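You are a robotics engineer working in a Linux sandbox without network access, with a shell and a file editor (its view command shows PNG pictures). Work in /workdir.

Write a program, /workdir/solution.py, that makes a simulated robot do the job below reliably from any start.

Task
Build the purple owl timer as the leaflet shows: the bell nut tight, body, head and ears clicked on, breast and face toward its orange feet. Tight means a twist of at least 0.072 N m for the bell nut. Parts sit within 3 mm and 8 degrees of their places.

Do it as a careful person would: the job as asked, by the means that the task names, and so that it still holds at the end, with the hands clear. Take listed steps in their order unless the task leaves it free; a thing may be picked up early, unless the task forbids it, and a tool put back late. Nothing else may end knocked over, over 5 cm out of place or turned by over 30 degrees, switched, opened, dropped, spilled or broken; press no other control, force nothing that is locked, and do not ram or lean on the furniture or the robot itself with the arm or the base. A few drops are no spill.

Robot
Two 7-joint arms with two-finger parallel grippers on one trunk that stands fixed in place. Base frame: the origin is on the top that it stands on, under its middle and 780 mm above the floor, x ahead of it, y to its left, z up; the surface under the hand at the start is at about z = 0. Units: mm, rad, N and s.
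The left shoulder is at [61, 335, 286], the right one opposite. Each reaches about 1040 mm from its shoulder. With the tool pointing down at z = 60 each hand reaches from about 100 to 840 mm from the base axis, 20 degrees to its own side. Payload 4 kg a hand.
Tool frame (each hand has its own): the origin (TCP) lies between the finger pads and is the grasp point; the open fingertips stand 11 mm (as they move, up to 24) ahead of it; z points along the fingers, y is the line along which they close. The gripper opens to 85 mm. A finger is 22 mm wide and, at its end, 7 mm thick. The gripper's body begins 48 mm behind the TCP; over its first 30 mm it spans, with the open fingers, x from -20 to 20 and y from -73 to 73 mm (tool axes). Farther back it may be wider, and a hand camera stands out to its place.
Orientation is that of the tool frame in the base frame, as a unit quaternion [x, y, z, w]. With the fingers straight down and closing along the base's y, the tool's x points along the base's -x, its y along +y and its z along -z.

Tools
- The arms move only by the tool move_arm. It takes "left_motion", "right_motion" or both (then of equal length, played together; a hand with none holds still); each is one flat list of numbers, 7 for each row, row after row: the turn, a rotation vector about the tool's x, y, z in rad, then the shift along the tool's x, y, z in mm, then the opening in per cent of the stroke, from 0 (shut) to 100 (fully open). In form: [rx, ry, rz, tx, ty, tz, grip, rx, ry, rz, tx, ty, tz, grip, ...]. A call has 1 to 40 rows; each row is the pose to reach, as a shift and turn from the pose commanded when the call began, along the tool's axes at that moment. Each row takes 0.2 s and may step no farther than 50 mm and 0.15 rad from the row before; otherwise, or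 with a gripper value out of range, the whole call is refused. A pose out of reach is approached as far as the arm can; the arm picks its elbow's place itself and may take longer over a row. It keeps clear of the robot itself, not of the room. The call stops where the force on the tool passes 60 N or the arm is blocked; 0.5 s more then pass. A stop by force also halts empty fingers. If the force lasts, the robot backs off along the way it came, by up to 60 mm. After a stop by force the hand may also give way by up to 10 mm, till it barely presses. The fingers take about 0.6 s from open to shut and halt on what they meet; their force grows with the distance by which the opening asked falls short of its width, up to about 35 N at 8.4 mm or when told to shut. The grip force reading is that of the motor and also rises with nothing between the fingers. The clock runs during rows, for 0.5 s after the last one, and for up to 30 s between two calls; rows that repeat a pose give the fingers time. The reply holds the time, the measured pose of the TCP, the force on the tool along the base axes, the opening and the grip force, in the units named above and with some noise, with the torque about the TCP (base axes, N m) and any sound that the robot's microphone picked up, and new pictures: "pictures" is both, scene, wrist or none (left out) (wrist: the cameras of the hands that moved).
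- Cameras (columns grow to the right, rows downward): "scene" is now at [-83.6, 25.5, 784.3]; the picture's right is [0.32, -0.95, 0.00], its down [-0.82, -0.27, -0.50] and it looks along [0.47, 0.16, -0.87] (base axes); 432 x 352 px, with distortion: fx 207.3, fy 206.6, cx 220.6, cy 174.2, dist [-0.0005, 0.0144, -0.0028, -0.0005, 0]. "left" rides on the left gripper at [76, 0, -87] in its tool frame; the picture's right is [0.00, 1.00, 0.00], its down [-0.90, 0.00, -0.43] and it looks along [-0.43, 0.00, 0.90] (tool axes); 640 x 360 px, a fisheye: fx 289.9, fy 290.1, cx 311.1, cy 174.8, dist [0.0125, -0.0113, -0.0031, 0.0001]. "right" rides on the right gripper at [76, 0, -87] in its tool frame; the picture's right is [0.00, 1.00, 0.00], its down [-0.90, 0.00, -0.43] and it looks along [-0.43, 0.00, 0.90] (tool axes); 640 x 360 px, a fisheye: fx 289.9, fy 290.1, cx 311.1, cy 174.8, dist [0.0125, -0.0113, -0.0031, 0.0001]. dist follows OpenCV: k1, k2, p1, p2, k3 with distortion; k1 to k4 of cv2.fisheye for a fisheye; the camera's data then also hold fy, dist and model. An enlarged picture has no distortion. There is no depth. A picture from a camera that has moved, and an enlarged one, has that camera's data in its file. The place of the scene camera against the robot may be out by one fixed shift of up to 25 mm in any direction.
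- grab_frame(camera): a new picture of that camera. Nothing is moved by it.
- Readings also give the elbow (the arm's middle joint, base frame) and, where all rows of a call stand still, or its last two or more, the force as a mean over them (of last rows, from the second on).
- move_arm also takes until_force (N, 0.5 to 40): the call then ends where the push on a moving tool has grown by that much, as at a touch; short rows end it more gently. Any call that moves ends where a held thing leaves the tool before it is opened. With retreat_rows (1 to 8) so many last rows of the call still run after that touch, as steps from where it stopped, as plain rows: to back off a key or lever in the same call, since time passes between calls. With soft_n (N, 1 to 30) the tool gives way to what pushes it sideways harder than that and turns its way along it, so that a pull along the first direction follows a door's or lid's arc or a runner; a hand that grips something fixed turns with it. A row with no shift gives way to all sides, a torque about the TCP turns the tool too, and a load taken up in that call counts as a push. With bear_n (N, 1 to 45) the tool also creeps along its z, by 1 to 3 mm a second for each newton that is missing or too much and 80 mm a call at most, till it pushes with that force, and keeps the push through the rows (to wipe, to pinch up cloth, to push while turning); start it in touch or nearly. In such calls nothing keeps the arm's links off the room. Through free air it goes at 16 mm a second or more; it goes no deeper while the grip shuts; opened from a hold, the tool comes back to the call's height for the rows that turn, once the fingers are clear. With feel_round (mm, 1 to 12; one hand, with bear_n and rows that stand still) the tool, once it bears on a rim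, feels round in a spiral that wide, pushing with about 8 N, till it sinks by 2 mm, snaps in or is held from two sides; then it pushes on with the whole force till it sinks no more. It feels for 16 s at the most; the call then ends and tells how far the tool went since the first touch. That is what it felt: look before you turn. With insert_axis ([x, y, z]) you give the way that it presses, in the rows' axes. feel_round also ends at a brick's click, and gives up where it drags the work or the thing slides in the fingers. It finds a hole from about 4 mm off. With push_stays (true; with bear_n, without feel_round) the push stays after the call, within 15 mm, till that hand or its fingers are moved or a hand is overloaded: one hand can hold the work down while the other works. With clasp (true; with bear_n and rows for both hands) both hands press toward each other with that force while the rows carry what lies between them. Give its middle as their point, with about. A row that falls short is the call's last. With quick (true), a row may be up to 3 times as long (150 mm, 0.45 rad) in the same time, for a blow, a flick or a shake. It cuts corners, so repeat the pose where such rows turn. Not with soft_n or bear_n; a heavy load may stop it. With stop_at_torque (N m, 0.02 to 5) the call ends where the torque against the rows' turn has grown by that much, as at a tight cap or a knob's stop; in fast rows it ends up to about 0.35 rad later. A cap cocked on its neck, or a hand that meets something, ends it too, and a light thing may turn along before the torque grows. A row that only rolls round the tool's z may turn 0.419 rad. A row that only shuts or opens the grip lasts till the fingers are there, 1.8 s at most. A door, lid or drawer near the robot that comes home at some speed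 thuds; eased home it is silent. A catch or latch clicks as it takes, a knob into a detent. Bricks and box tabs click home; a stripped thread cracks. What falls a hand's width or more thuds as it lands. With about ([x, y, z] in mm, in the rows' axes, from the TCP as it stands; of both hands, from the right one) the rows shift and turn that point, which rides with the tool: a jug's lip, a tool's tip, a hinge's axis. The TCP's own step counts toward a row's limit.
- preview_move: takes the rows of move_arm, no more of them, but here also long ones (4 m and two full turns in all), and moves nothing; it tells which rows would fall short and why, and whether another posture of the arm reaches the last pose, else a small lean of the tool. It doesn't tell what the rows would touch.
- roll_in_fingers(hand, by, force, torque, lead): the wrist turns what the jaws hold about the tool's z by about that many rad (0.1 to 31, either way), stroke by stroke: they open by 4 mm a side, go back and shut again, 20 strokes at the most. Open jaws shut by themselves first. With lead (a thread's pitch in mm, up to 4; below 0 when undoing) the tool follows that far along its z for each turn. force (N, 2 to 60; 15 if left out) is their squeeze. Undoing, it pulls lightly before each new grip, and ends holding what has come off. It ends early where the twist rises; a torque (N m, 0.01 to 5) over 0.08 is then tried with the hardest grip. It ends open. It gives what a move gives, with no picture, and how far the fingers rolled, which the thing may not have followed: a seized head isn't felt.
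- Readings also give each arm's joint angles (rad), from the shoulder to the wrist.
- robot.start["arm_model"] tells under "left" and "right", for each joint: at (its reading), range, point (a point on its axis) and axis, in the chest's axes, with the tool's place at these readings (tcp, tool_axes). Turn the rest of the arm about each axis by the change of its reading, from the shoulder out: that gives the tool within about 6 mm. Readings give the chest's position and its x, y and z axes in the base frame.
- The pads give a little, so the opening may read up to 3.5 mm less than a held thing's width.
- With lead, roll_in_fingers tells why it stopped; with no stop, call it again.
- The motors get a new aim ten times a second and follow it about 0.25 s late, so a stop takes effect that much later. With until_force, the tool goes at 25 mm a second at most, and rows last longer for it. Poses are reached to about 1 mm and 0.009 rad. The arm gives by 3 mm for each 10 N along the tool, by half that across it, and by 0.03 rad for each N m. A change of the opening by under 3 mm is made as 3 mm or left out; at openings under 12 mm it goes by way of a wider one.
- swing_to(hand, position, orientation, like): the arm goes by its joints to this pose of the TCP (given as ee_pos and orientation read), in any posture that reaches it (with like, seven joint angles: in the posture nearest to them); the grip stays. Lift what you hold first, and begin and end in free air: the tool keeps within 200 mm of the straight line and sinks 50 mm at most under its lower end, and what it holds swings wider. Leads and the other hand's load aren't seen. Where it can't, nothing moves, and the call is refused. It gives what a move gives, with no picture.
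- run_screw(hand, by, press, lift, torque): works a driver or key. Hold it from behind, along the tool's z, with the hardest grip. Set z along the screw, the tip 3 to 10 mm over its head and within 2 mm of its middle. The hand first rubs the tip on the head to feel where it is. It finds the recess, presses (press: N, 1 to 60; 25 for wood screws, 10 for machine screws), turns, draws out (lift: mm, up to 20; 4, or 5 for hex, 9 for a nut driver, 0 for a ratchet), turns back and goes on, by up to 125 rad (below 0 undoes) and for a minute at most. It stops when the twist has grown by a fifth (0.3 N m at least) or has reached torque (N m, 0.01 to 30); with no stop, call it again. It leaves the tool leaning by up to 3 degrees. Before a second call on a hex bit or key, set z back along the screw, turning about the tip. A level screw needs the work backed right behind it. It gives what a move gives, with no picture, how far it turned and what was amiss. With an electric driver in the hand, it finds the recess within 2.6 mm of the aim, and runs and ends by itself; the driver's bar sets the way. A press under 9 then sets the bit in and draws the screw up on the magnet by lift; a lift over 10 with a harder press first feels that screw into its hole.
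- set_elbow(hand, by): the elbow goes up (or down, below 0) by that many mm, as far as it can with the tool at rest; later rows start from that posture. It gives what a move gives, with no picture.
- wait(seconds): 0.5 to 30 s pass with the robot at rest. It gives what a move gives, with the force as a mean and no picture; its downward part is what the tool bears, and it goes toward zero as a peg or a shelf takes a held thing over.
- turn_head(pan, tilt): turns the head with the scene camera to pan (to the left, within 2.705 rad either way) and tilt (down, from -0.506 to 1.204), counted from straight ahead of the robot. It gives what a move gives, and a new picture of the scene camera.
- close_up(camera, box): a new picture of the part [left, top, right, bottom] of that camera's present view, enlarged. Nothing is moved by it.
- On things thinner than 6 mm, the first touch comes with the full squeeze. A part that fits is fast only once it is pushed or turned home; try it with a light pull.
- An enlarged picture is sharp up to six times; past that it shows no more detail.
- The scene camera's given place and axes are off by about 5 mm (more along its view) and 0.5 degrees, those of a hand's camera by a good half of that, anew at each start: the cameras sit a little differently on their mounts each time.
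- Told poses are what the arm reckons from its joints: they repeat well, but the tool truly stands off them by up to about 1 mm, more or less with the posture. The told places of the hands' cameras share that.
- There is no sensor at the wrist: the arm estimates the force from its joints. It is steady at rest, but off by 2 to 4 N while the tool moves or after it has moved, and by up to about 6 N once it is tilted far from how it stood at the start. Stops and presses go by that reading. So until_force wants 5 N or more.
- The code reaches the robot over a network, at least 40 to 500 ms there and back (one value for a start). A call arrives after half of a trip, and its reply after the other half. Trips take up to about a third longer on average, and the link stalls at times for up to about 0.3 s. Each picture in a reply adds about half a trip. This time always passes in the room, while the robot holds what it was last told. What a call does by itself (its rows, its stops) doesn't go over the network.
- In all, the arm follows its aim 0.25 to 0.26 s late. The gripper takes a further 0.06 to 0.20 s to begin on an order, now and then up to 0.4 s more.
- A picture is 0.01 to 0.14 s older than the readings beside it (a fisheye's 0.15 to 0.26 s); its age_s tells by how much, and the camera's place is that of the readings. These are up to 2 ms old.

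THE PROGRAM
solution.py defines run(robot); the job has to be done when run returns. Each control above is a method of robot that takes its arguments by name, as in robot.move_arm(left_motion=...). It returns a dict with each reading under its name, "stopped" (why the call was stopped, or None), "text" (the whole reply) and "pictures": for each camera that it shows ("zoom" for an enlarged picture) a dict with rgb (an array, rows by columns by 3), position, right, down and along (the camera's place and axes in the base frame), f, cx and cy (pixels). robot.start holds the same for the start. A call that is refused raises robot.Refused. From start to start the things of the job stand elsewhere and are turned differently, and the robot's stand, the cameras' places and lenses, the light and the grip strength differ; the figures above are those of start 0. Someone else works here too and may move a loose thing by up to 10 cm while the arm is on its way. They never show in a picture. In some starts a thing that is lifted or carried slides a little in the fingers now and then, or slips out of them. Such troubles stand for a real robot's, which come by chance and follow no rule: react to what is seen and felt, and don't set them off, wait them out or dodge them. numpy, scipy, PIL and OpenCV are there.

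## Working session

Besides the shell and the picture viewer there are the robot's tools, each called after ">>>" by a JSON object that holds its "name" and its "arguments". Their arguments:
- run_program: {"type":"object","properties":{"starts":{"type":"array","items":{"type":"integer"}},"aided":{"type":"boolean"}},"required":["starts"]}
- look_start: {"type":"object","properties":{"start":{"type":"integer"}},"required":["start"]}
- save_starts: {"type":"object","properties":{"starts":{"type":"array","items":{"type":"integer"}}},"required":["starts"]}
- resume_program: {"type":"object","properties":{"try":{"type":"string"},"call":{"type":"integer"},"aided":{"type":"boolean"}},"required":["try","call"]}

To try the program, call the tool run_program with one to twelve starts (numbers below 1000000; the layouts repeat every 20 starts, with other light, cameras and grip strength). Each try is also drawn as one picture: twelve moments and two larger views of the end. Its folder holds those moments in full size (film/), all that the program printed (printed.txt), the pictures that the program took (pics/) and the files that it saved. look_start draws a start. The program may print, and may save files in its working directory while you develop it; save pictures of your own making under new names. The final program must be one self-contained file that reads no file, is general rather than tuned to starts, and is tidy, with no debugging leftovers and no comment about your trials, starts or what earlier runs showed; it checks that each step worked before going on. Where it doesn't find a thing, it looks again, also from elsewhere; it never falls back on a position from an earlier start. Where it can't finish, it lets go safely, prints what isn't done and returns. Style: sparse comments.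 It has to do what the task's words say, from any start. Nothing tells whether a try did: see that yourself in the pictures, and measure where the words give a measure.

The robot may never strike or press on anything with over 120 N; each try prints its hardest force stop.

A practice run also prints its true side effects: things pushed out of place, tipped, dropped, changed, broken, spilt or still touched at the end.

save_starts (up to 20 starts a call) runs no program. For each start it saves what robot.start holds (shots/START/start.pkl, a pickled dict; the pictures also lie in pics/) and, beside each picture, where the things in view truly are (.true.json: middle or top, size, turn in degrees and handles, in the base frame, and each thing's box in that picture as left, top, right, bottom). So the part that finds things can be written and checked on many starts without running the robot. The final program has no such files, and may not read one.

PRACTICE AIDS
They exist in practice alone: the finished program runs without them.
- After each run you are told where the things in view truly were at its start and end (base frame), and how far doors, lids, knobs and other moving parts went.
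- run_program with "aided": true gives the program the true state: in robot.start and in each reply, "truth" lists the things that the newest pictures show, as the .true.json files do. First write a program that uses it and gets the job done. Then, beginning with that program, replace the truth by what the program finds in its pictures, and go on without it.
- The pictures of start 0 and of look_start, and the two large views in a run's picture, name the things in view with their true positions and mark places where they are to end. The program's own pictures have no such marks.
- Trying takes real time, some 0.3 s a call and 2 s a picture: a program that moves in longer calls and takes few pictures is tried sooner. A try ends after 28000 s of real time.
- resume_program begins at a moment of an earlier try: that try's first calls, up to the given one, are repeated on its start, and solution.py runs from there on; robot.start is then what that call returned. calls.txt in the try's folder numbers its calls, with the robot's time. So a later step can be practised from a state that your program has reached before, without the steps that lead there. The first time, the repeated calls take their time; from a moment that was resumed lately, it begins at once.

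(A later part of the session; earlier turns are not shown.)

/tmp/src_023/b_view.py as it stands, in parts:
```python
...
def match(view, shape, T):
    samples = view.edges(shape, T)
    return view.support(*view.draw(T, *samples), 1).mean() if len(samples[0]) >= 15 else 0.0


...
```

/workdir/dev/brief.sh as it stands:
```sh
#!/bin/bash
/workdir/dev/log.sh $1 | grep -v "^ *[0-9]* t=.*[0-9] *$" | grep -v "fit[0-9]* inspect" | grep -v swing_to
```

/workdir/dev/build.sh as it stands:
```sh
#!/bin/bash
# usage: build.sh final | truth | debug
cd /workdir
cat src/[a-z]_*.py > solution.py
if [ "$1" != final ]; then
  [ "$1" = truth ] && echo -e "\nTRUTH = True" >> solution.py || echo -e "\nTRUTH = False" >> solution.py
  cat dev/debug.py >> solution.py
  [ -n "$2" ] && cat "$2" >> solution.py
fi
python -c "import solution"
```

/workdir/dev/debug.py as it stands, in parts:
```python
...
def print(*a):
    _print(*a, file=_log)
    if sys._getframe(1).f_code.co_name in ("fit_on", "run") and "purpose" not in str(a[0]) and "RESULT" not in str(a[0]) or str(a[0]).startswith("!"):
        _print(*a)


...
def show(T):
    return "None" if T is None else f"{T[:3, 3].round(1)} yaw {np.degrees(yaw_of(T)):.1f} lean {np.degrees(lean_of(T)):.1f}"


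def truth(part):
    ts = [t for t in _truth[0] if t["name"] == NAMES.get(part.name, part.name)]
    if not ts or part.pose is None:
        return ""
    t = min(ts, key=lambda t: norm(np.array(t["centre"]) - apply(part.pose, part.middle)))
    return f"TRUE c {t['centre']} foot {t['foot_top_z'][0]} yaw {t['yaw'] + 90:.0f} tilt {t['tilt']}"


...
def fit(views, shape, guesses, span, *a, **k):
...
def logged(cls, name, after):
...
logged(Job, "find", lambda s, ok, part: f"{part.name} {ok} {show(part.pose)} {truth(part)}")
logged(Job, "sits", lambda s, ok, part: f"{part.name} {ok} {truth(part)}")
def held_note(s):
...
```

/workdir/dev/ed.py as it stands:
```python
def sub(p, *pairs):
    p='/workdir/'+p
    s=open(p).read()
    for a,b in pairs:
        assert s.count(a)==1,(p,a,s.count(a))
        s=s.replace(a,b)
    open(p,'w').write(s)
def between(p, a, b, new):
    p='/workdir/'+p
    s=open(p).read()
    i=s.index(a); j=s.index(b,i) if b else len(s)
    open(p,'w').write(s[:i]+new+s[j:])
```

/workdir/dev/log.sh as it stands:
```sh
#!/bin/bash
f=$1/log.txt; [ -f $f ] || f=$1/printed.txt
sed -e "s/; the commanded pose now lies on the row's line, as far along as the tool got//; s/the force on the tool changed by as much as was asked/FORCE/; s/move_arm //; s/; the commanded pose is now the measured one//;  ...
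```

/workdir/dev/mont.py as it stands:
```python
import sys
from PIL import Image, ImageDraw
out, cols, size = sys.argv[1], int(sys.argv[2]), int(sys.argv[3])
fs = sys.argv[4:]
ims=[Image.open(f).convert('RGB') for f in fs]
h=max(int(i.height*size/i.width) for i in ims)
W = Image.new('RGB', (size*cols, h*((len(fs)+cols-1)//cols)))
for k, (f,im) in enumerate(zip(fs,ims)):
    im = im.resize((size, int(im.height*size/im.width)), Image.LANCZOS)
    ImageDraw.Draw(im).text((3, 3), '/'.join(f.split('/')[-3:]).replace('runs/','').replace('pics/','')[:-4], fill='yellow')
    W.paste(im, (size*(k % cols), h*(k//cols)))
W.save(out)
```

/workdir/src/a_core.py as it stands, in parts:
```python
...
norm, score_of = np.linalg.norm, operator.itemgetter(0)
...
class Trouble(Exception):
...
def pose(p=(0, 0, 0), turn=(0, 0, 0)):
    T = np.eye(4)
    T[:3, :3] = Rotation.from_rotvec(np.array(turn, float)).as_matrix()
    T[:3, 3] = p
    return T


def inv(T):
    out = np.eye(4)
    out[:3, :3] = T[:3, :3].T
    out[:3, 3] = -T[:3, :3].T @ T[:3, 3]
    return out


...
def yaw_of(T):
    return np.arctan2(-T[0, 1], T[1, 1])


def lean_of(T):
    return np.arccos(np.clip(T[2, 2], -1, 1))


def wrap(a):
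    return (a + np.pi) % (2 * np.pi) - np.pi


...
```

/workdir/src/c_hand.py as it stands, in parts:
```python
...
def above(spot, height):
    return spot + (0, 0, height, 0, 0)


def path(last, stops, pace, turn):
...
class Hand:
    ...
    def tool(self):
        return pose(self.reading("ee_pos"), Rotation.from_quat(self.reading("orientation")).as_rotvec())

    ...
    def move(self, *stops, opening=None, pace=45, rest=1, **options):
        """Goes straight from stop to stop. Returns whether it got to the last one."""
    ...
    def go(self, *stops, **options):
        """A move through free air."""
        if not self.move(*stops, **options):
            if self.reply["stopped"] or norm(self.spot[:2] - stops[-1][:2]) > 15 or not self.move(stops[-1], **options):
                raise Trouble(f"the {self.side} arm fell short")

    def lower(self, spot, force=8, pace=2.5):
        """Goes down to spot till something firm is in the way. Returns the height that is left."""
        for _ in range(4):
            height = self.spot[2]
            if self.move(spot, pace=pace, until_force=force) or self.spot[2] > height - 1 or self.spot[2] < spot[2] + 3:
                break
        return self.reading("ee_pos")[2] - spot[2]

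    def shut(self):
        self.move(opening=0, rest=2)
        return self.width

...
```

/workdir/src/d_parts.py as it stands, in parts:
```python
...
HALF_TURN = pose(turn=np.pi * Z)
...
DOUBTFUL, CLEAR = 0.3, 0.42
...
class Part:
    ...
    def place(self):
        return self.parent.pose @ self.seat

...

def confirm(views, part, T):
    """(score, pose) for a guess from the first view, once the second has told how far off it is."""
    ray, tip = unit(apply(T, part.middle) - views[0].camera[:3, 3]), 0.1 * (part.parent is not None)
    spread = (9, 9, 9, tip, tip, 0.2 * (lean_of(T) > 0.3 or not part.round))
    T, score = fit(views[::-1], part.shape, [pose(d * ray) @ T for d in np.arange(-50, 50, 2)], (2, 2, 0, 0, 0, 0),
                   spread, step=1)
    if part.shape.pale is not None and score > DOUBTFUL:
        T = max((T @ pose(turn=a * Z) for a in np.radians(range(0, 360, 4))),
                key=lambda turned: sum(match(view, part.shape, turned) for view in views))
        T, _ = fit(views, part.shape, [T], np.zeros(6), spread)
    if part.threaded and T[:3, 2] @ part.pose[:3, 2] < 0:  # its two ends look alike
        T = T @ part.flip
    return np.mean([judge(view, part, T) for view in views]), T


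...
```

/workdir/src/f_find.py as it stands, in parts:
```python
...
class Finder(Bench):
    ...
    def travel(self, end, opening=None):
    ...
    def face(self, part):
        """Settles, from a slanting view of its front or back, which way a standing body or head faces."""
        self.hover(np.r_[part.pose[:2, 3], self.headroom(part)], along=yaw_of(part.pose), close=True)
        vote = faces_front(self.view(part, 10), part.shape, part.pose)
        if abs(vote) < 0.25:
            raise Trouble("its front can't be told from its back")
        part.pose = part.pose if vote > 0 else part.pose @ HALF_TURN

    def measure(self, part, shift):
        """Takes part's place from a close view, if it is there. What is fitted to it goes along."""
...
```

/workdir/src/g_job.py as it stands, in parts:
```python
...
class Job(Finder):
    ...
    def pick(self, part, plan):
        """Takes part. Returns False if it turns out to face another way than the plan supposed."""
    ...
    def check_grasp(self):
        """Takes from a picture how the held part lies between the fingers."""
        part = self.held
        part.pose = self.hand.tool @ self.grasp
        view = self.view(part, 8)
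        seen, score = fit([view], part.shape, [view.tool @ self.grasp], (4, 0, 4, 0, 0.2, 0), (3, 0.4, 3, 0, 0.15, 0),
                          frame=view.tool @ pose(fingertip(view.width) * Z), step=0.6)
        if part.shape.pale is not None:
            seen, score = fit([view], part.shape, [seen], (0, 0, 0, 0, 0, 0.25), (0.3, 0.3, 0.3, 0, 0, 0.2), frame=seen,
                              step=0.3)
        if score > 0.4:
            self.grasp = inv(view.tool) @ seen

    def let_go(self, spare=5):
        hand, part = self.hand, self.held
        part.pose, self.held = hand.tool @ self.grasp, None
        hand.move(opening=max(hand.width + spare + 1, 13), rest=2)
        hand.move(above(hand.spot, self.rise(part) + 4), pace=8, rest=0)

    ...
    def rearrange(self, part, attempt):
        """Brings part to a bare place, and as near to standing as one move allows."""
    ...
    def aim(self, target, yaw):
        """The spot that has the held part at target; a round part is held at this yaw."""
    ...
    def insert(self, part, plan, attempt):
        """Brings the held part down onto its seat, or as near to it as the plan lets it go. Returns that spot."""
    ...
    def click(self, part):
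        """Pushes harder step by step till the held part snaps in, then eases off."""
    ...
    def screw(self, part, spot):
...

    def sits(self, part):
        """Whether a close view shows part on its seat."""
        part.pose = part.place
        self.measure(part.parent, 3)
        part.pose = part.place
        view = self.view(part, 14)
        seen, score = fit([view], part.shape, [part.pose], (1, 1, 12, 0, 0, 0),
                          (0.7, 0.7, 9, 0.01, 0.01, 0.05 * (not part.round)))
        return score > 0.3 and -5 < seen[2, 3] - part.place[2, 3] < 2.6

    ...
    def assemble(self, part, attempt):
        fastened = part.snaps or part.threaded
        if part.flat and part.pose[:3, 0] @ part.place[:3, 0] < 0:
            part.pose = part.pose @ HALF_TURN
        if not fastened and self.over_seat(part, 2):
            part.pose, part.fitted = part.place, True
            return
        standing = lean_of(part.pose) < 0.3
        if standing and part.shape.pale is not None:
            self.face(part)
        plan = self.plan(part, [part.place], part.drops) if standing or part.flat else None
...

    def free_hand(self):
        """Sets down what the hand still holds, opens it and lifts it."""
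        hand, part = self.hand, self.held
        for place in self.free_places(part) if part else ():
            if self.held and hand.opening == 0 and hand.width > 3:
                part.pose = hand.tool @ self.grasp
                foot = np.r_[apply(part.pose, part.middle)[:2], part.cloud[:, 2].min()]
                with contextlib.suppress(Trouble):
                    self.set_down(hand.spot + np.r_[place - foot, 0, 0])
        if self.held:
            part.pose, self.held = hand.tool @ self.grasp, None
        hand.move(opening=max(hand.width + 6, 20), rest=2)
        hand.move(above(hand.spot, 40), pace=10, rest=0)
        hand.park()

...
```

```bash
cd /workdir && r=runs/024_start236; sed -E 's/stopped in row ([0-9]+).*got/STOP \1/' $r/log.txt | grep -v "np.float" | cut -c1-170 | awk '/pick/{p=1} /sits/{p=0} p' | grep -v wing | head -120; python dev/mont.py /tmp/m.png 4 400 $(for n in $(grep -o "fit[0-9]* check_grasp" $r/log.txt | cut -d' ' -f1); do echo $r/$n.jpg; done)
```

```text
[15] pick 
[16] in_hand body gain 0 off [] thinks [375.  296.8  36.2] yaw -0.2 lean 0.0 TRUE c [375.0, 297.0, 66.0] foot 36.0 yaw 0 tilt 0 (0.5s)
    17 move_arm t=577.1 l [320.9, 102.7, 188.5] F [-0.7, 0.3, -0.1] w 54.1  
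      fit004 measure 0.73 [342.9  62.4  36.2] yaw 0.6 lean 0.0 moved [-0.3  0.5  0. ]
[18] measure base True [342.9  62.4  36.2] yaw 0.6 lean 0.0 TRUE c [337.0, 62.0, 66.0] foot 36.0 yaw 1 tilt 0
[19] in_hand body gain 0 off [] thinks [321.6 102.3 116.1] yaw -0.7 lean 0.6 TRUE c [322.0, 103.0, 146.0] foot 115.0 yaw -1 tilt 0 (0.2s)
    20 move_arm t=579.7 l [343.9, 62.2, 176.0] F [-0.9, 0.3, -0.6] w 54.1  
      fit005 check_grasp 0.69 [343.9  62.5 103.4] yaw 0.6 lean 0.3 moved [-0.6  0.4 -0.5]
      fit006 check_grasp 0.69 [343.9  62.5 103.4] yaw 0.4 lean 0.3 moved [-0.  0. -0.]
[21] check_grasp 
[22] in_hand body gain 0 off [] thinks [343.5  62.8 103.2] yaw 0.5 lean 0.2 TRUE c [344.0, 63.0, 134.0] foot 103.0 yaw 1 tilt 0 (0.3s)
    23 move_arm t=581.5 l [343.7, 61.9, 176.0] F [-1.3, 0.1, -0.6] w 54.1  
    24 move_arm t=586.7 l [343.3, 62.2, 125.8] F [-1.7, 0.4, 5.9] w 54.1  
[24] insert body left [-0.3  0.1  0.7] (0.6s)
    25 move_arm t=588.0 l [343.4, 62.0, 125.7] F [-2.3, 1.1, 10.8] w 54.1  
    26 move_arm t=589.2 l [343.5, 61.7, 125.6] F [-3.2, 2.0, 15.4] w 54.1  
    27 move_arm t=590.4 l [343.9, 61.3, 125.2] F [-3.5, 1.5, 19.1] w 54.1  
    28 move_arm t=591.7 l [343.4, 61.6, 124.3] F [-5.1, 4.6, 22.7] w 54.1 {'heard': 'snap'} 
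    29 move_arm t=592.8 l [343.5, 61.6, 124.3] F [-2.3, 1.6, 6.7] w 54.1  
    30 move_arm t=593.8 l [343.7, 61.7, 124.4] F [-1.3, 1.5, 4.5] w 54.1  
    31 move_arm t=595.3 l [343.8, 61.9, 123.2] F [-2.1, 0.9, 2.3] w 60.8  
    32 move_arm t=596.3 l [344.1, 61.9, 134.7] F [-0.8, 0.7, 0.6] w 60.8  
    33 move_arm t=598.0 l [343.6, 61.8, 156.3] F [-0.3, 0.4, -0.6] w 69.6  
      fit007 measure 0.66 [343.3  61.6  36.2] yaw 1.0 lean 0.0 moved [ 0.4 -0.8  0. ]
[34] measure base True [343.3  61.6  36.2] yaw 1.0 lean 0.0 TRUE c [338.0, 62.0, 66.0] foot 36.0 yaw 1 tilt 0 (0.2s)
[42] pick 
    44 move_arm t=614.2 l [307.9, 105.6, 179.3] F [-0.1, 0.9, -0.3] w 6.1  
      fit010 measure 0.73 [343.4  62.   52.2] yaw 0.3 lean 0.0 moved [0.  0.3 0. ]
[45] measure body True [343.4  62.   52.2] yaw 0.3 lean 0.0 TRUE c [344.0, 62.0, 82.0] foot 52.0 yaw 0 tilt 0
    47 move_arm t=616.8 l [343.1, 106.5, 167.1] F [-1.1, 0.1, 0.2] w 6.1  
    48 move_arm t=617.8 l [343.0, 106.5, 167.1] F [-1.1, 0.1, 0.2] w 6.1  
    49 move_arm t=622.0 l [343.0, 106.8, 126.6] F [-1.9, 0.5, 3.8] w 6.1  
    50 move_arm t=623.3 l [343.0, 108.3, 126.4] F [-1.7, 4.2, 2.7] w 12.5  
    51 move_arm t=624.5 l [343.0, 106.8, 141.3] F [-1.6, 0.0, 0.1] w 12.8  
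    52 move_arm t=626.2 l [342.8, 107.3, 163.5] F [-1.7, -1.9, -0.3] w 70.4  
      fit011 measure 0.74 [343.5  61.7  52.2] yaw 0.2 lean 0.0 moved [ 0.1 -0.2  0. ]
[53] measure body True [343.5  61.7  52.2] yaw 0.2 lean 0.0 TRUE c [344.0, 62.0, 82.0] foot 52.0 yaw 0 tilt 0 (0.1s)
[60] pick 
    62 move_arm t=639.4 l [309.0, 16.9, 179.1] F [-0.5, 0.5, 0.7] w 6.1  
      fit014 measure 0.72 [343.6  61.5  52.2] yaw 0.1 lean 0.0 moved [ 0.1 -0.2  0. ]
[63] measure body True [343.6  61.5  52.2] yaw 0.1 lean 0.0 TRUE c [344.0, 62.0, 82.0] foot 52.0 yaw 0 tilt 0
    65 move_arm t=641.9 l [342.6, 17.0, 167.0] F [-1.6, 1.6, -0.2] w 6.1  
    66 move_arm t=642.9 l [342.5, 17.0, 167.1] F [-1.6, 1.5, -0.1] w 6.1  
    67 move_arm t=647.2 l [342.5, 16.4, 127.2] F [-0.2, 3.8, 3.1] w 6.1  
    68 move_arm t=649.0 l [342.3, 16.0, 127.7] F [-1.2, 0.5, 1.9] w 12.8  
    69 move_arm t=650.1 l [343.3, 16.9, 140.6] F [-1.7, 0.0, 1.6] w 12.8  
    70 move_arm t=651.7 l [343.0, 17.2, 162.6] F [-2.0, -0.8, 1.3] w 70.1  
      fit015 measure 0.72 [343.5  61.6  52.2] yaw 0.1 lean 0.0 moved [-0.1  0.1  0. ]
[71] measure body True [343.5  61.6  52.2] yaw 0.1 lean 0.0 TRUE c [344.0, 62.0, 82.0] foot 52.0 yaw 0 tilt 0 (0.2s)
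[88] pick 
[89] in_hand head gain 0 off [] thinks [379.8 175.7  36.2] yaw -0.1 lean 0.0 TRUE c [376.0, 176.0, 58.0] foot 36.0 yaw 0 tilt 0 (0.5s)
    90 move_arm t=681.6 l [302.9, 62.1, 164.3] F [-1.4, 1.3, 0.3] w 55.7  
      fit020 measure 0.65 [343.3  61.6  52.2] yaw -0.4 lean 0.0 moved [-0.3  0.   0. ]
[91] measure body True [343.3  61.6  52.2] yaw -0.4 lean 0.0 TRUE c [344.0, 62.0, 82.0] foot 52.0 yaw 0 tilt 0
[92] in_hand head gain 0 off [] thinks [303.3  62.1 132.2] yaw -0.1 lean 0.1 TRUE c [299.0, 61.0, 154.0] foot 132.0 yaw 5 tilt 0 (0.2s)
    93 move_arm t=684.1 l [342.6, 61.4, 152.8] F [-1.4, 0.9, -0.8] w 55.7  
      fit021 check_grasp 0.52 [343.3  61.2 121.3] yaw -0.7 lean 0.7 moved [ 0.2 -0.3  0.5]
      fit022 check_grasp 0.64 [343.1  61.1 121.1] yaw 5.3 lean 0.7 moved [-0.2 -0.1 -0.2]
[94] check_grasp 
[95] in_hand head gain 0 off [] thinks [343.   61.1 121.1] yaw 5.3 lean 0.7 TRUE c [339.0, 61.0, 142.0] foot 120.0 yaw 5 tilt 0 (0.4s)
    96 move_arm t=686.0 l [343.2, 61.8, 152.8] F [-2.3, -0.1, 1.5] w 55.7  
    97 move_arm t=688.3 l [343.4, 61.5, 139.4] F [-1.4, -0.1, 2.5] w 55.7 {'stopped': "STOP 8"} 
    98 move_arm t=689.6 l [343.7, 61.4, 139.2] F [-2.4, 1.0, 8.6] w 55.7  
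[98] insert head left [ 0.3 -0.7  1.2] (0.7s)
    99 move_arm t=690.9 l [343.9, 61.2, 139.1] F [-3.1, 1.8, 13.0] w 55.7  
    100 move_arm t=692.1 l [343.9, 61.3, 139.1] F [-2.3, 1.5, 16.8] w 55.7  
    101 move_arm t=693.4 l [343.9, 61.2, 139.1] F [-2.8, 2.2, 21.0] w 55.7  
    102 move_arm t=694.6 l [343.6, 61.6, 138.2] F [-4.7, 5.2, 24.0] w 55.7 {'heard': 'snap'} 
    103 move_arm t=695.7 l [343.5, 61.5, 138.2] F [-0.4, 2.4, 8.5] w 55.7  
    104 move_arm t=696.8 l [343.7, 61.5, 138.3] F [-0.9, 1.2, 4.6] w 55.7  
    105 move_arm t=698.0 l [342.8, 61.3, 137.3] F [-0.3, 0.8, 1.4] w 62.4  
    106 move_arm t=699.7 l [343.3, 61.7, 172.9] F [-1.2, 1.0, -0.8] w 62.4  
    107 move_arm t=701.3 l [343.8, 61.7, 195.8] F [-0.4, 1.8, -1.1] w 70.4  
      fit023 measure 0.61 [343.4  61.5  52.2] yaw -0.3 lean 0.0 moved [ 0.2 -0.1  0. ]
[108] measure body True [343.4  61.5  52.2] yaw -0.3 lean 0.0 TRUE c [344.0, 62.0, 82.0] foot 52.0 yaw 0 tilt 0 (0.2s)
[116] pick 
[117] in_hand ear gain 0 off [] thinks [304.6 -95.3  36.2] yaw 0.0 lean 0.0 TRUE c [305.0, -96.0, 46.0] foot 36.0 yaw 0 tilt 0 (0.2s)
    118 move_arm t=720.7 l [310.9, 76.2, 196.0] F [-0.6, 0.2, 0.9] w 14.1  
      fit026 measure 0.62 [343.3  61.2 106.2] yaw -0.8 lean 0.0 moved [-0.2 -0.3  0. ]
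[119] measure head True [343.3  61.2 106.2] yaw -0.8 lean 0.0 TRUE c [340.0, 62.0, 128.0] foot 106.0 yaw -1 tilt 0
[120] in_hand ear gain 0 off [] thinks [311.   76.1 169.9] yaw -0.5 lean 0.3 TRUE c [311.0, 76.0, 180.0] foot 170.0 yaw 0 tilt 0 (0.2s)
    121 move_arm t=723.1 l [343.1, 75.0, 183.8] F [-1.4, 0.8, 0.0] w 14.1  
    122 move_arm t=724.2 l [343.1, 74.9, 184.0] F [-1.6, 0.8, 0.0] w 14.1  
    123 move_arm t=726.5 l [343.6, 74.9, 171.5] F [-1.3, 0.9, 1.3] w 14.1 {'stopped': "STOP 8"} 
    124 move_arm t=727.8 l [343.8, 74.7, 171.4] F [-2.3, 2.0, 7.3] w 14.1  
[124] insert ear left [0.6 0.1 1.1] (0.2s)
    125 move_arm t=729.0 l [344.1, 74.7, 171.3] F [-3.2, 3.1, 11.9] w 14.1  
    126 move_arm t=730.2 l [344.1, 74.7, 170.2] F [-3.3, 4.0, 13.8] w 14.1 {'heard': 'snap'} 
    127 move_arm t=731.3 l [344.0, 74.6, 170.2] F [-1.5, 2.3, 5.0] w 14.1  
    128 move_arm t=733.0 l [343.7, 74.7, 168.5] F [0.8, 0.9, 1.8] w 20.0  
    129 move_arm t=734.2 l [343.6, 74.8, 192.3] F [-2.0, 2.4, 0.9] w 20.0  
    130 move_arm t=735.9 l [343.4, 75.1, 213.9] F [0.6, 0.8, 1.3] w 70.4  
      fit027 measure 0.64 [343.7  61.3 106.2] yaw -1.2 lean 0.0 moved [0.4 0.2 0. ]
[131] measure head True [343.7  61.3 106.2] yaw -1.2 lean 0.0 TRUE c [340.0, 61.0, 128.0] foot 106.0 yaw -1 tilt 0 (0.2s)
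[139] pick 
[140] in_hand ear gain 0 off [] thinks [304.  -43.8  36.2] yaw 0.0 lean 0.0 TRUE c [304.0, -44.0, 46.0] foot 36.0 yaw 1 tilt 0 (0.2s)
    141 move_arm t=755.8 l [322.5, 72.8, 195.5] F [-1.4, 0.1, 0.6] w 13.6  
      fit030 measure 0.53 [343.5  61.4 106.2] yaw -1.1 lean 0.0 moved [-0.2  0.   0. ]
[142] measure head True [343.5  61.4 106.2] yaw -1.1 lean 0.0 TRUE c [340.0, 61.0, 128.0] foot 106.0 yaw -1 tilt 0
[143] in_hand ear gain 0 off [] thinks [322.5  72.6 169.9] yaw -1.5 lean 0.1 TRUE c [323.0, 73.0, 180.0] foot 170.0 yaw 0 tilt 0 (0.1s)
    144 move_arm t=758.2 l [343.4, 48.5, 183.3] F [-0.7, 0.2, 0.3] w 13.6  
    145 move_arm t=759.3 l [343.3, 48.4, 183.5] F [-0.7, 0.2, 0.2] w 13.6  
    146 move_arm t=761.6 l [343.7, 47.3, 171.2] F [-0.7, 0.5, 1.6] w 13.6 {'stopped': "STOP 8"} 
    147 move_arm t=762.9 l [343.9, 47.1, 171.1] F [-1.4, 1.5, 7.4] w 13.6  
[147] insert ear left [ 0.8 -0.9  1.3] (0.2s)
    148 move_arm t=764.1 l [344.1, 46.8, 171.0] F [-2.0, 2.4, 11.9] w 13.6  
    149 move_arm t=765.4 l [344.1, 46.9, 170.8] F [-2.6, 2.1, 15.7] w 13.6  
    150 move_arm t=766.7 l [344.0, 46.8, 169.9] F [-4.3, 3.6, 18.3] w 13.6 {'heard': 'snap'} 
    151 move_arm t=767.7 l [343.9, 47.2, 169.8] F [-1.9, 0.9, 7.3] w 13.6  
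    152 move_arm t=768.8 l [343.9, 47.2, 169.9] F [-1.6, 0.7, 5.4] w 13.6  
    153 move_arm t=770.6 l [343.9, 47.3, 169.8] F [-0.5, -1.2, 0.3] w 19.5  
    154 move_arm t=771.9 l [344.0, 47.8, 190.8] F [-0.7, 1.3, 1.7] w 19.5  
    155 move_arm t=773.5 l [343.9, 47.2, 213.2] F [-1.4, 1.4, 0.9] w 70.1  
      fit031 measure 0.53 [344.3  61.  106.2] yaw -1.0 lean 0.0 moved [ 0.8 -0.4  0. ]
[156] measure head True [344.3  61.  106.2] yaw -1.0 lean 0.0 TRUE c [340.0, 61.0, 128.0] foot 106.0 yaw -1 tilt 0 (0.2s)
```

View /tmp/m.png

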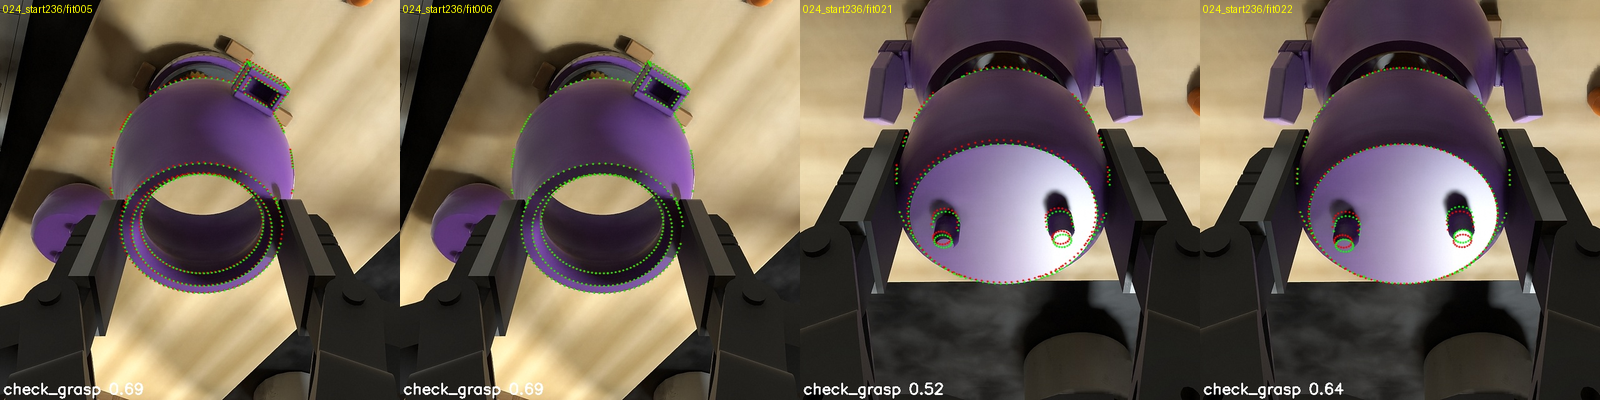

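```bash
cd /workdir && cat > /tmp/x.py <<'E'
STATE = ("023_start236", "insp248.pkl")
def PREPARE(job):
    head = job.parts[11]
    head.pose = head.place
    hand = job.hand
    spot = np.array([343.3, 61.6, 138.0, -3.14 + 0.13, 0])
    hand.go(above(spot, 40), opening=70)
    hand.lower(spot, 9, 5)
    hand.shut()
    for k in range(1, 6):
        hand.move(spot - (0, 0, 0, 0.04 * k, 0))
        r = job.robot.close_up(camera="left", box=[250, 180, 370, 300])
        print("!", k, hand.reply.get("heard"), hand.reply["left_wrist_torque"], np.degrees(yaw_of(hand.tool)), [(t["name"], t["yaw"], t["tilt"]) for t in r["truth"] if "owl" in t["name"] or "base" in t["name"]])
    hand.move(opening=70)
    hand.move(above(hand.spot, 50))
    r = job.robot.close_up(camera="left", box=[200, 80, 420, 300])
    print("!", [(t["name"], t["yaw"], t["tilt"]) for t in r["truth"] if "owl" in t["name"] or "base" in t["name"]])
    for p in job.parts: p.fitted, p.pose = True, p.pose if p.pose is not None else p.place
E
cat dev/resume.py >> /tmp/x.py; dev/build.sh debug /tmp/x.py
```

```text
(no output)
```

>>> {"name": "resume_program", "arguments": {"try": "023_start236", "call": 270, "aided": true}}

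```text
start 236: the program ran to its end; ended at 714 s after 24 calls; force stops 0; side effects: none; picture: runs/025_start236/film.png
truly, at the start (base frame, mm): gold gear middle [195.0, 222.0, 43.0], turned -90.0 degrees; white gear middle [195.0, 277.0, 43.0], turned -90.0 degrees; red gear middle [195.0, 332.0, 43.0], turned -90.0 degrees; spring barrel middle [205.0, 12.0, 43.0], turned -90.0 degrees; gear bridge middle [215.0, -73.0, 42.0], turned -90.0 degrees; timer bell middle [275.0, 247.0, 41.0], turned -90.0 degrees; owl wing middle [385.0, -93.0, 59.0], turned -90.0 degrees; owl wing middle [385.0, -33.0, 59.0], turned -90.0 degrees; bell nut middle [275.0, 327.0, 42.0], turned -90.0 degrees; owl body middle [375.0, 297.0, 66.0], turned -90.0 degrees; owl head middle [376.0, 176.0, 58.0], turned -90.0 degrees; ear tuft middle [305.0, -43.0, 46.0], turned -90.0 degrees; ear tuft middle [305.0, -95.0, 46.0], turned -90.0 degrees; salt spout flap middle [471.0, -221.0, 137.0], turned to -0.0 degrees (shut 0.0, open 55.0); timer base middle [339.0, 62.0, 66.0], turned -90.0 degrees; owl leaflet middle [569.0, 86.0, 133.0], turned -83.0 degrees
truly, at the end (base frame, mm): owl wing middle [346.0, 105.0, 91.0], turned -92.0 degrees; owl wing middle [342.0, 17.0, 91.0], turned -92.0 degrees; owl body middle [344.0, 61.0, 82.0], turned -92.0 degrees; owl head middle [340.0, 62.0, 128.0], turned -96.0 degrees; ear tuft middle [305.0, -43.0, 46.0], turned -90.0 degrees; ear tuft middle [305.0, -95.0, 46.0], turned -90.0 degrees; pepper mill head middle [508.0, -490.0, 160.0], turned to 0.0 degrees (shut 0.0, open 360.0); salt spout flap middle [471.0, -221.0, 137.0], turned to -0.0 degrees (shut 0.0, open 55.0); butter wrapper middle [330.0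, -461.0, 31.0], its own corners [[318.0, -440.0, 30.0], [309.0, -473.0, 31.0], [341.0, -482.0, 31.0], [350.0, -449.0, 30.0]], 100% lying open; tub lid middle [406.0, -294.0, 52.0], turned -104.0 degrees; small glass bowl middle [331.0, -459.0, 21.0], turned -90.0 degrees; butter piece middle [330.0, -463.0, 18.0]; small glass bowl middle [333.0, -369.0, 21.0], turned -90.0 degrees; pepper mill middle [508.0, -490.0, 67.0], turned -90.0 degrees; small glass bowl middle [420.0, -466.0, 21.0], turned -90.0 degrees; small glass bowl middle [422.0, -377.0, 21.0], turned -90.0 degrees
truly, parts that move: salt spout flap turns from 0 (shut) to 55 (open) degrees: -0 at the start, -0 to -0 on the way, -0 at the end; pepper mill head turns from 0 (shut) to 360 (open) degrees: 0 at the start, 0 to 0 on the way, 0 at the end
! 1 None [0.12, -0.16, 0.45] -174.04062866140342 [('owl wing', -92.0, 0), ('owl wing', -92.0, 0), ('owl body', -92.0, 0), ('owl head', -86.0, 0), ('timer base', -91.0, 0), ('owl leaflet', -83.0, 0)]
! 2 pop [0.03, -0.27, 0.19] -176.79249349256202 [('owl wing', -92.0, 0), ('owl wing', -92.0, 0), ('owl body', -92.0, 0), ('owl head', -89.0, 0), ('timer base', -92.0, 0), ('owl leaflet', -83.0, 0)]
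! 3 None [0.26, -0.01, 0.18] -179.08351347396683 [('owl wing', -92.0, 0), ('owl wing', -92.0, 0), ('owl body', -92.0, 0), ('owl head', -91.0, 0), ('timer base', -92.0, 0), ('owl leaflet', -83.0, 0)]
! 4 None [0.21, 0.03, 0.09] 178.62496179188875 [('owl wing', -92.0, 0), ('owl wing', -92.0, 0), ('owl body', -92.0, 0), ('owl head', -94.0, 0), ('timer base', -92.0, 0), ('owl leaflet', -83.0, 0)]
! 5 None [0.27, 0.07, 0.1] 176.21605402472133 [('owl wing', -92.0, 0), ('owl wing', -92.0, 0), ('owl body', -92.0, 0), ('owl head', -96.0, 0), ('timer base', -92.0, 0), ('owl leaflet', -83.0, 0)]
! [('owl wing', -92.0, 0), ('owl wing', -92.0, 0), ('owl body', -92.0, 0), ('owl head', -96.0, 0), ('timer base', -92.0, 0), ('owl leaflet', -83.0, 0)]
! []
```

```bash
cd /workdir && dev/brief.sh runs/023_start225 | awk '/plan spring/{p=1} /plan bridge/{p=0} p' | cut -c1-200; grep -B8 -A2 "fingers missed" runs/023_start225/log.txt | cut -c1-160; echo; sed -E 's/stopped in row ([0-9]+).*got/STOP \1/' runs/023_start217/log.txt | awk '/sits head/{p=1} /insert ear/{p=0} p' | cut -c1-160;  grep "sits\b" runs/023_start217/log.txt | cut -c1-150
```

```text
[102] plan spring barrel 4.0 right [254.32  13.52  65.5   -3.25   0.  ] [395.98  61.16  99.5   -3.27   0.  ] 12 (22, (10.0), (0.0), 0, 4) (2.7s)
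      fit017 measure 0.75 [255.1  11.8  35.4] yaw -0.0 lean 0.0 moved [ 0.7 -1.7  0. ]
[105] measure spring barrel True [255.1  11.8  35.4] yaw -0.0 lean 0.0  (0.1s)
Fitting the spring barrel: the fingers missed it.
[119] inspect base 0.66 [396.3  61.1  35.5] yaw -1.5 lean 0.0  (1.8s)
[119] find_owl [396.   61.2  35.4] yaw -1.5 lean 0.0 (1.8s)
[125] inspect spring barrel 0.00 [255.1  11.8  35.4] yaw -0.0 lean 0.0  (1.1s)
[134] inspect spring barrel 0.70 [286.5  91.3  35.4] yaw 0.0 lean 0.0  (0.7s)
[134] find spring barrel True [286.5  91.3  35.4] yaw 0.0 lean 0.0  (3.2s)
[135] plan spring barrel 4.1 right [286.45  91.27  65.5   -3.25   0.  ] [395.98  61.16  99.5   -3.27   0.  ] 12 (22, (10.0), (0.0), 0, 4) (3.0s)
      fit024 measure 0.75 [286.3  90.9  35.4] yaw 0.0 lean 0.0 moved [-0.2 -0.3  0. ]
[138] measure spring barrel True [286.3  90.9  35.4] yaw 0.0 lean 0.0  (0.2s)
[141] pick 
[141] in_hand spring barrel gain 0 off [] thinks [286.2  90.8  35.4] yaw 0.0 lean 0.0  (0.2s)
      fit025 measure 0.73 [396.3  61.2  35.4] yaw -1.2 lean 0.0 moved [0.3 0.  0. ]
[143] measure base True [396.3  61.2  35.4] yaw -1.2 lean 0.0 
[143] in_hand spring barrel gain 0 off [] thinks [362.9  65.9 114.8] yaw -1.4 lean 0.2  (0.2s)
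[146] insert spring barrel left [0.2 0.1 9.5] (0.2s)
      fit026 measure 0.70 [396.3  61.1  35.4] yaw -1.1 lean 0.0 moved [ 0.  -0.1  0. ]
[150] measure base True [396.3  61.1  35.4] yaw -1.1 lean 0.0  (0.1s)
      fit027 sits 0.71 [396.6  61.   58. ] yaw -1.1 lean 0.3 moved [ 0.3 -0.1  0.6]
[151] sits spring barrel True  (0.3s)
[102] plan spring barrel 4.0 right [254.32  13.52  65.5   -3.25   0.  ] [395.98  61.16  99.5   -3.27   0.  ] 12 (22, np.float64(10.0), np.float64(0.0), 0, 4) (2
    103 move_arm t=230.2 r [254.7, 13.1, 122.3] F [3.8, 2.8, -0.9] w 35.9  
    104 move_arm t=232.3 r [254.0, 13.0, 94.2] F [2.0, 1.8, 0.8] w 35.9  
      fit017 measure 0.75 [255.1  11.8  35.4] yaw -0.0 lean 0.0 moved [ 0.7 -1.7  0. ]
[105] measure spring barrel True [255.1  11.8  35.4] yaw -0.0 lean 0.0  (0.1s)
    106 move_arm t=233.5 r [254.6, 11.3, 79.7] F [1.6, 1.9, 0.2] w 35.9  
    107 move_arm t=235.0 r [254.9, 11.5, 64.5] F [0.7, -0.9, 0.1] w 35.9  
    108 move_arm t=236.6 r [254.9, 11.5, 64.5] F [0.7, -0.9, 0.1] w 0.0  
Fitting the spring barrel: the fingers missed it.
    109 move_arm t=238.1 r [254.9, 11.5, 64.5] F [0.6, -0.9, 0.0] w 19.9  
    110 move_arm t=239.5 r [254.5, 11.2, 105.3] F [2.0, 1.2, -0.3] w 19.9  

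[269] sits head True  (0.4s)
[270] plan ear 6.4 left [305.69 -95.89  60.91  -3.14   0.  ] [346.56  74.21 168.91  -3.17   0.  ] 0 (13.8, np.float64(5.5), np.float64(0.0), 0, 4) (4.7s)
    271 move_arm t=731.3 l [304.8, -95.6, 134.2] F [-0.8, 0.3, -0.7] w 27.6  
    272 move_arm t=733.6 l [306.1, -96.6, 101.0] F [-0.9, 0.2, 0.9] w 27.6  
      fit053 measure 0.65 [305.2 -95.6  35.1] yaw -0.0 lean 0.0 moved [-0.5  0.3  0. ]
[273] measure ear True [305.2 -95.6  35.1] yaw -0.0 lean 0.0  (0.2s)
    274 move_arm t=735.2 l [305.7, -95.7, 87.1] F [-2.2, -0.4, 1.3] w 27.6  
    275 move_arm t=737.4 l [305.8, -95.8, 60.7] F [0.4, 0.2, 0.1] w 27.6  
    276 move_arm t=739.1 l [305.8, -95.8, 60.8] F [0.3, 0.2, 0.1] w 14.0  
[276] pick 
[276] in_hand ear gain 0 off [] thinks [305.2 -95.8  35.1] yaw 0.0 lean 0.0  (0.2s)
    277 move_arm t=744.0 l [314.4, 75.0, 194.9] F [-0.4, -1.0, -1.6] w 13.5  
      fit054 measure 0.59 [346.1  60.8 105.1] yaw -1.5 lean 0.0 moved [-0.1  0.   0. ]
[278] measure head True [346.1  60.8 105.1] yaw -1.5 lean 0.0 
[278] in_hand ear gain 0 off [] thinks [313.9  75.  169.2] yaw -1.5 lean 0.3  (0.2s)
    279 move_arm t=746.5 l [347.9, 73.7, 182.6] F [-1.7, 0.5, 0.3] w 13.5  
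    280 move_arm t=747.7 l [347.8, 73.7, 182.7] F [-1.7, 0.6, 0.3] w 13.5  
    281 move_arm t=750.1 l [347.7, 74.2, 169.1] F [-1.2, 0.6, 5.5] w 13.5  
      fit008 sits 0.61 [368.4  59.9  57.9] yaw -0.5 lean 0.3 moved [ 0.5 -0.4  0.9]
[65] sits white gear True  (0.3s)
      fit012 sits 0.56 [364.4  77.5  58.5] yaw -1.2 lean 0.2 moved [-0.2  0.7  1.4]
[83] sits red gear True  (0.3s)
      fit016 sits 0.69 [361.6  44.8  57.2] yaw -0.6 lean 0.3 moved [0.7 0.2 0.1]
[101] sits gold gear True  (0.3s)
      fit020 sits 0.68 [346.3  60.2  57.9] yaw -0.3 lean 0.2 moved [ 0.3 -0.5  0.8]
[118] sits spring barrel True  (0.3s)
      fit024 sits 0.71 [346.2  59.3  70.8] yaw -0.3 lean 0.2 moved [ 0.  -0.7  0.7]
[135] sits bridge True  (0.4s)
      fit028 sits 0.59 [346.2  59.5  75.4] yaw 0.4 lean 0.4 moved [ 0.2 -0.5  0.7]
[152] sits bell True  (0.4s)
      fit032 sits 0.61 [345.8  59.7  86.2] yaw -0.8 lean 0.0 moved [ 0.5 -0.3  1.5]
[177] sits bell nut True  (0.3s)
      fit038 sits 0.68 [346.   60.2  51.5] yaw -1.8 lean 0.2 moved [ 0.2 -0.4  0.4]
[208] sits body True  (0.4s)
      fit042 sits 0.69 [347.3 105.4  67.3] yaw -1.2 lean 0.3 moved [ 0.1 -0.   0.2]
[225] sits wing True  (0.3s)
      fit046 sits 0.73 [344.4  16.5  65.5] yaw -1.4 lean 0.4 moved [-0.5 -0.2 -1.6]
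[241] sits wing True  (0.4s)
      fit052 sits 0.63 [346.6  60.6 105.8] yaw -1.7 lean 0.3 moved [ 0.4 -0.1  0.7]
[269] sits head True  (0.4s)
      fit056 sits 0.67 [347.1  74.8 144.7] yaw -1.3 lean 0.2 moved [ 0.6 -0.1  1.6]
[287] sits ear True  (0.4s)
      fit060 sits 0.66 [345.4  47.5 145.4] yaw -1.3 lean 0.6 moved [ 0.7 -0.7  2.4]
[306] sits ear True  (0.4s)
```

```bash
cd /workdir && python - <<'E'
import sys; sys.path.insert(0,"dev")
from ed import *
sub("src/d_parts.py",
 ('''def confirm(views, part, T):''', '''def turned(view, part, T):
    """T with the turn about the part's own axis that the view shows, and its match."""
    return fit([view], part.shape, [T], (0, 0, 0, 0, 0, 0.25), (0.3, 0.3, 0.3, 0, 0, 0.2), frame=T, step=0.3)


def confirm(views, part, T):'''))
sub("src/g_job.py",
 ('''            seen, score = fit([view], part.shape, [seen], (0, 0, 0, 0, 0, 0.25), (0.3, 0.3, 0.3, 0, 0, 0.2), frame=seen,
                              step=0.3)
''', '''            seen, score = turned(view, part, seen)
'''))
between("src/g_job.py", "    def sits(self", "    def free_hand(self", '''    def check_seat(self, part):
        """Looks whether part sits as it should. One that has been heard or felt home can at worst sit askew."""
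        part.pose = part.place
        self.measure(part.parent, 3)
        part.pose = part.place
        view = self.view(part, 14)
        seen, score = fit([view], part.shape, [part.pose], (1, 1, 12, 0, 0, 0),
                          (0.7, 0.7, 9, 0.01, 0.01, 0.05 * (not part.round)))
        if not (part.fitted or score > DOUBTFUL and -5 < seen[2, 3] - part.place[2, 3] < 2.6):
            raise Trouble("it is not on its seat")
        if part.shape.pale is not None:
            seen, score = turned(view, part, seen)
            twist = wrap(yaw_of(seen) - yaw_of(part.pose)) * (score > CLEAR)
            part.pose, part.fitted = part.pose @ pose(turn=twist * Z), abs(twist) < 0.09
            if not part.fitted:
                raise Trouble("it sits askew")
        part.fitted = True

    def assemble(self, part, attempt):
        hand, fastened = self.hand, part.snaps or part.threaded
        if part.flat and part.pose[:3, 0] @ part.place[:3, 0] < 0:
            part.pose = part.pose @ HALF_TURN
        error = inv(part.place) @ part.pose
        there = norm(error[:2, 3]) < 2 and error[2, 3] < (part.slack if fastened else 2) and lean_of(error) < 0.1
        if there and not fastened and (part.round or abs(yaw_of(error)) < 0.1):
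            part.pose, part.fitted = part.place, True
            return
        standing = lean_of(part.pose) < 0.3
        if standing and part.shape.pale is not None:
            self.face(part)
        plan = self.plan(part, [part.place], part.drops) if standing or part.flat else None
        if plan is None:
            return self.rearrange(part, attempt)
        if not self.pick(part, plan):
            return
        hand = self.hand
        if there and fastened:
            spot = self.aim(part.place, hand.spot[3] if part.round else plan.put[3])
            hand.go(np.r_[hand.spot[:3], spot[3], hand.spot[4]])
        else:
            spot = self.insert(part, plan, attempt)
            if part.threaded and hand.tool[2, 3] < spot[2] + 2:
                self.grasp = self.grasp @ part.flip
                raise Trouble("it slides over the thread, so it is upside down")
        if part.snaps:
            self.click(part)
        if part.threaded:
            self.screw(part, spot)
        self.let_go()
        if part.snaps and "pop" in hand.sounds:
            raise Trouble("it came off again")
        part.fitted = fastened
        self.travel(above(hand.spot, 22), 70)
        self.check_seat(part)

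''')
sub("src/g_job.py", ("        hand, fastened = self.hand, part.snaps or part.threaded\n", "        fastened = part.snaps or part.threaded\n"))
sub("dev/debug.py", ('logged(Job, "sits", lambda s, ok, part: f"{part.name} {ok} {truth(part)}")', 'logged(Job, "check_seat", lambda s, ok, part: f"{part.name} {show(part.pose)} {truth(part)}")'))
E
cat > /tmp/x.py <<'E'
STATE = ("023_start236", "insp248.pkl")
def PREPARE(job):
    head = job.parts[11]
    head.snapped = head.fitted = True
    head.pose = head.place
    try:
        job.check_seat(head)
    except Trouble as t:
        print("!", t)
E
cat dev/resume.py >> /tmp/x.py; dev/build.sh debug /tmp/x.py
```

```text
(no output)
```

>>> {"name": "resume_program", "arguments": {"try": "023_start236", "call": 270, "aided": true}}

```text
start 236: the program ran to its end; ended at 816 s after 88 calls; force stops 0; side effects: none; picture: runs/026_start236/film.png
truly, at the start (base frame, mm): gold gear middle [195.0, 222.0, 43.0], turned -90.0 degrees; white gear middle [195.0, 277.0, 43.0], turned -90.0 degrees; red gear middle [195.0, 332.0, 43.0], turned -90.0 degrees; spring barrel middle [205.0, 12.0, 43.0], turned -90.0 degrees; gear bridge middle [215.0, -73.0, 42.0], turned -90.0 degrees; timer bell middle [275.0, 247.0, 41.0], turned -90.0 degrees; owl wing middle [385.0, -93.0, 59.0], turned -90.0 degrees; owl wing middle [385.0, -33.0, 59.0], turned -90.0 degrees; bell nut middle [275.0, 327.0, 42.0], turned -90.0 degrees; owl body middle [375.0, 297.0, 66.0], turned -90.0 degrees; owl head middle [376.0, 176.0, 58.0], turned -90.0 degrees; ear tuft middle [305.0, -43.0, 46.0], turned -90.0 degrees; ear tuft middle [305.0, -95.0, 46.0], turned -90.0 degrees; salt spout flap middle [471.0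, -221.0, 137.0], turned to -0.0 degrees (shut 0.0, open 55.0); timer base middle [339.0, 62.0, 66.0], turned -90.0 degrees; owl leaflet middle [569.0, 86.0, 133.0], turned -83.0 degrees
truly, at the end (base frame, mm): owl wing middle [346.0, 106.0, 91.0], turned -92.0 degrees; owl wing middle [343.0, 17.0, 91.0], turned -92.0 degrees; owl body middle [345.0, 61.0, 82.0], turned -92.0 degrees; owl head middle [341.0, 61.0, 128.0], turned -91.0 degrees; ear tuft middle [344.0, 48.0, 154.0], turned -90.0 degrees; ear tuft middle [345.0, 75.0, 154.0], turned -91.0 degrees; pepper mill head middle [508.0, -490.0, 160.0], turned to 0.0 degrees (shut 0.0, open 360.0); salt spout flap middle [471.0, -221.0, 137.0], turned to -0.0 degrees (shut 0.0, open 55.0); butter wrapper middle [330.0, -461.0, 31.0], its own corners [[318.0, -440.0, 30.0], [309.0, -473.0, 31.0], [341.0, -482.0, 31.0], [350.0, -449.0, 30.0]], 100% lying open; tub lid middle [406.0, -294.0, 52.0], turned -104.0 degrees; small glass bowl middle [331.0, -459.0, 21.0], turned -90.0 degrees; butter piece middle [330.0, -463.0, 18.0]; small glass bowl middle [333.0, -369.0, 21.0], turned -90.0 degrees; pepper mill middle [508.0, -490.0, 67.0], turned -90.0 degrees; small glass bowl middle [420.0, -466.0, 21.0], turned -90.0 degrees; small glass bowl middle [422.0, -377.0, 21.0], turned -90.0 degrees
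truly, parts that move: salt spout flap turns from 0 (shut) to 55 (open) degrees: -0 at the start, -0 to -0 on the way, -0 at the end; pepper mill head turns from 0 (shut) to 360 (open) degrees: 0 at the start, 0 to 0 on the way, 0 at the end
! it sits askew
! []
```

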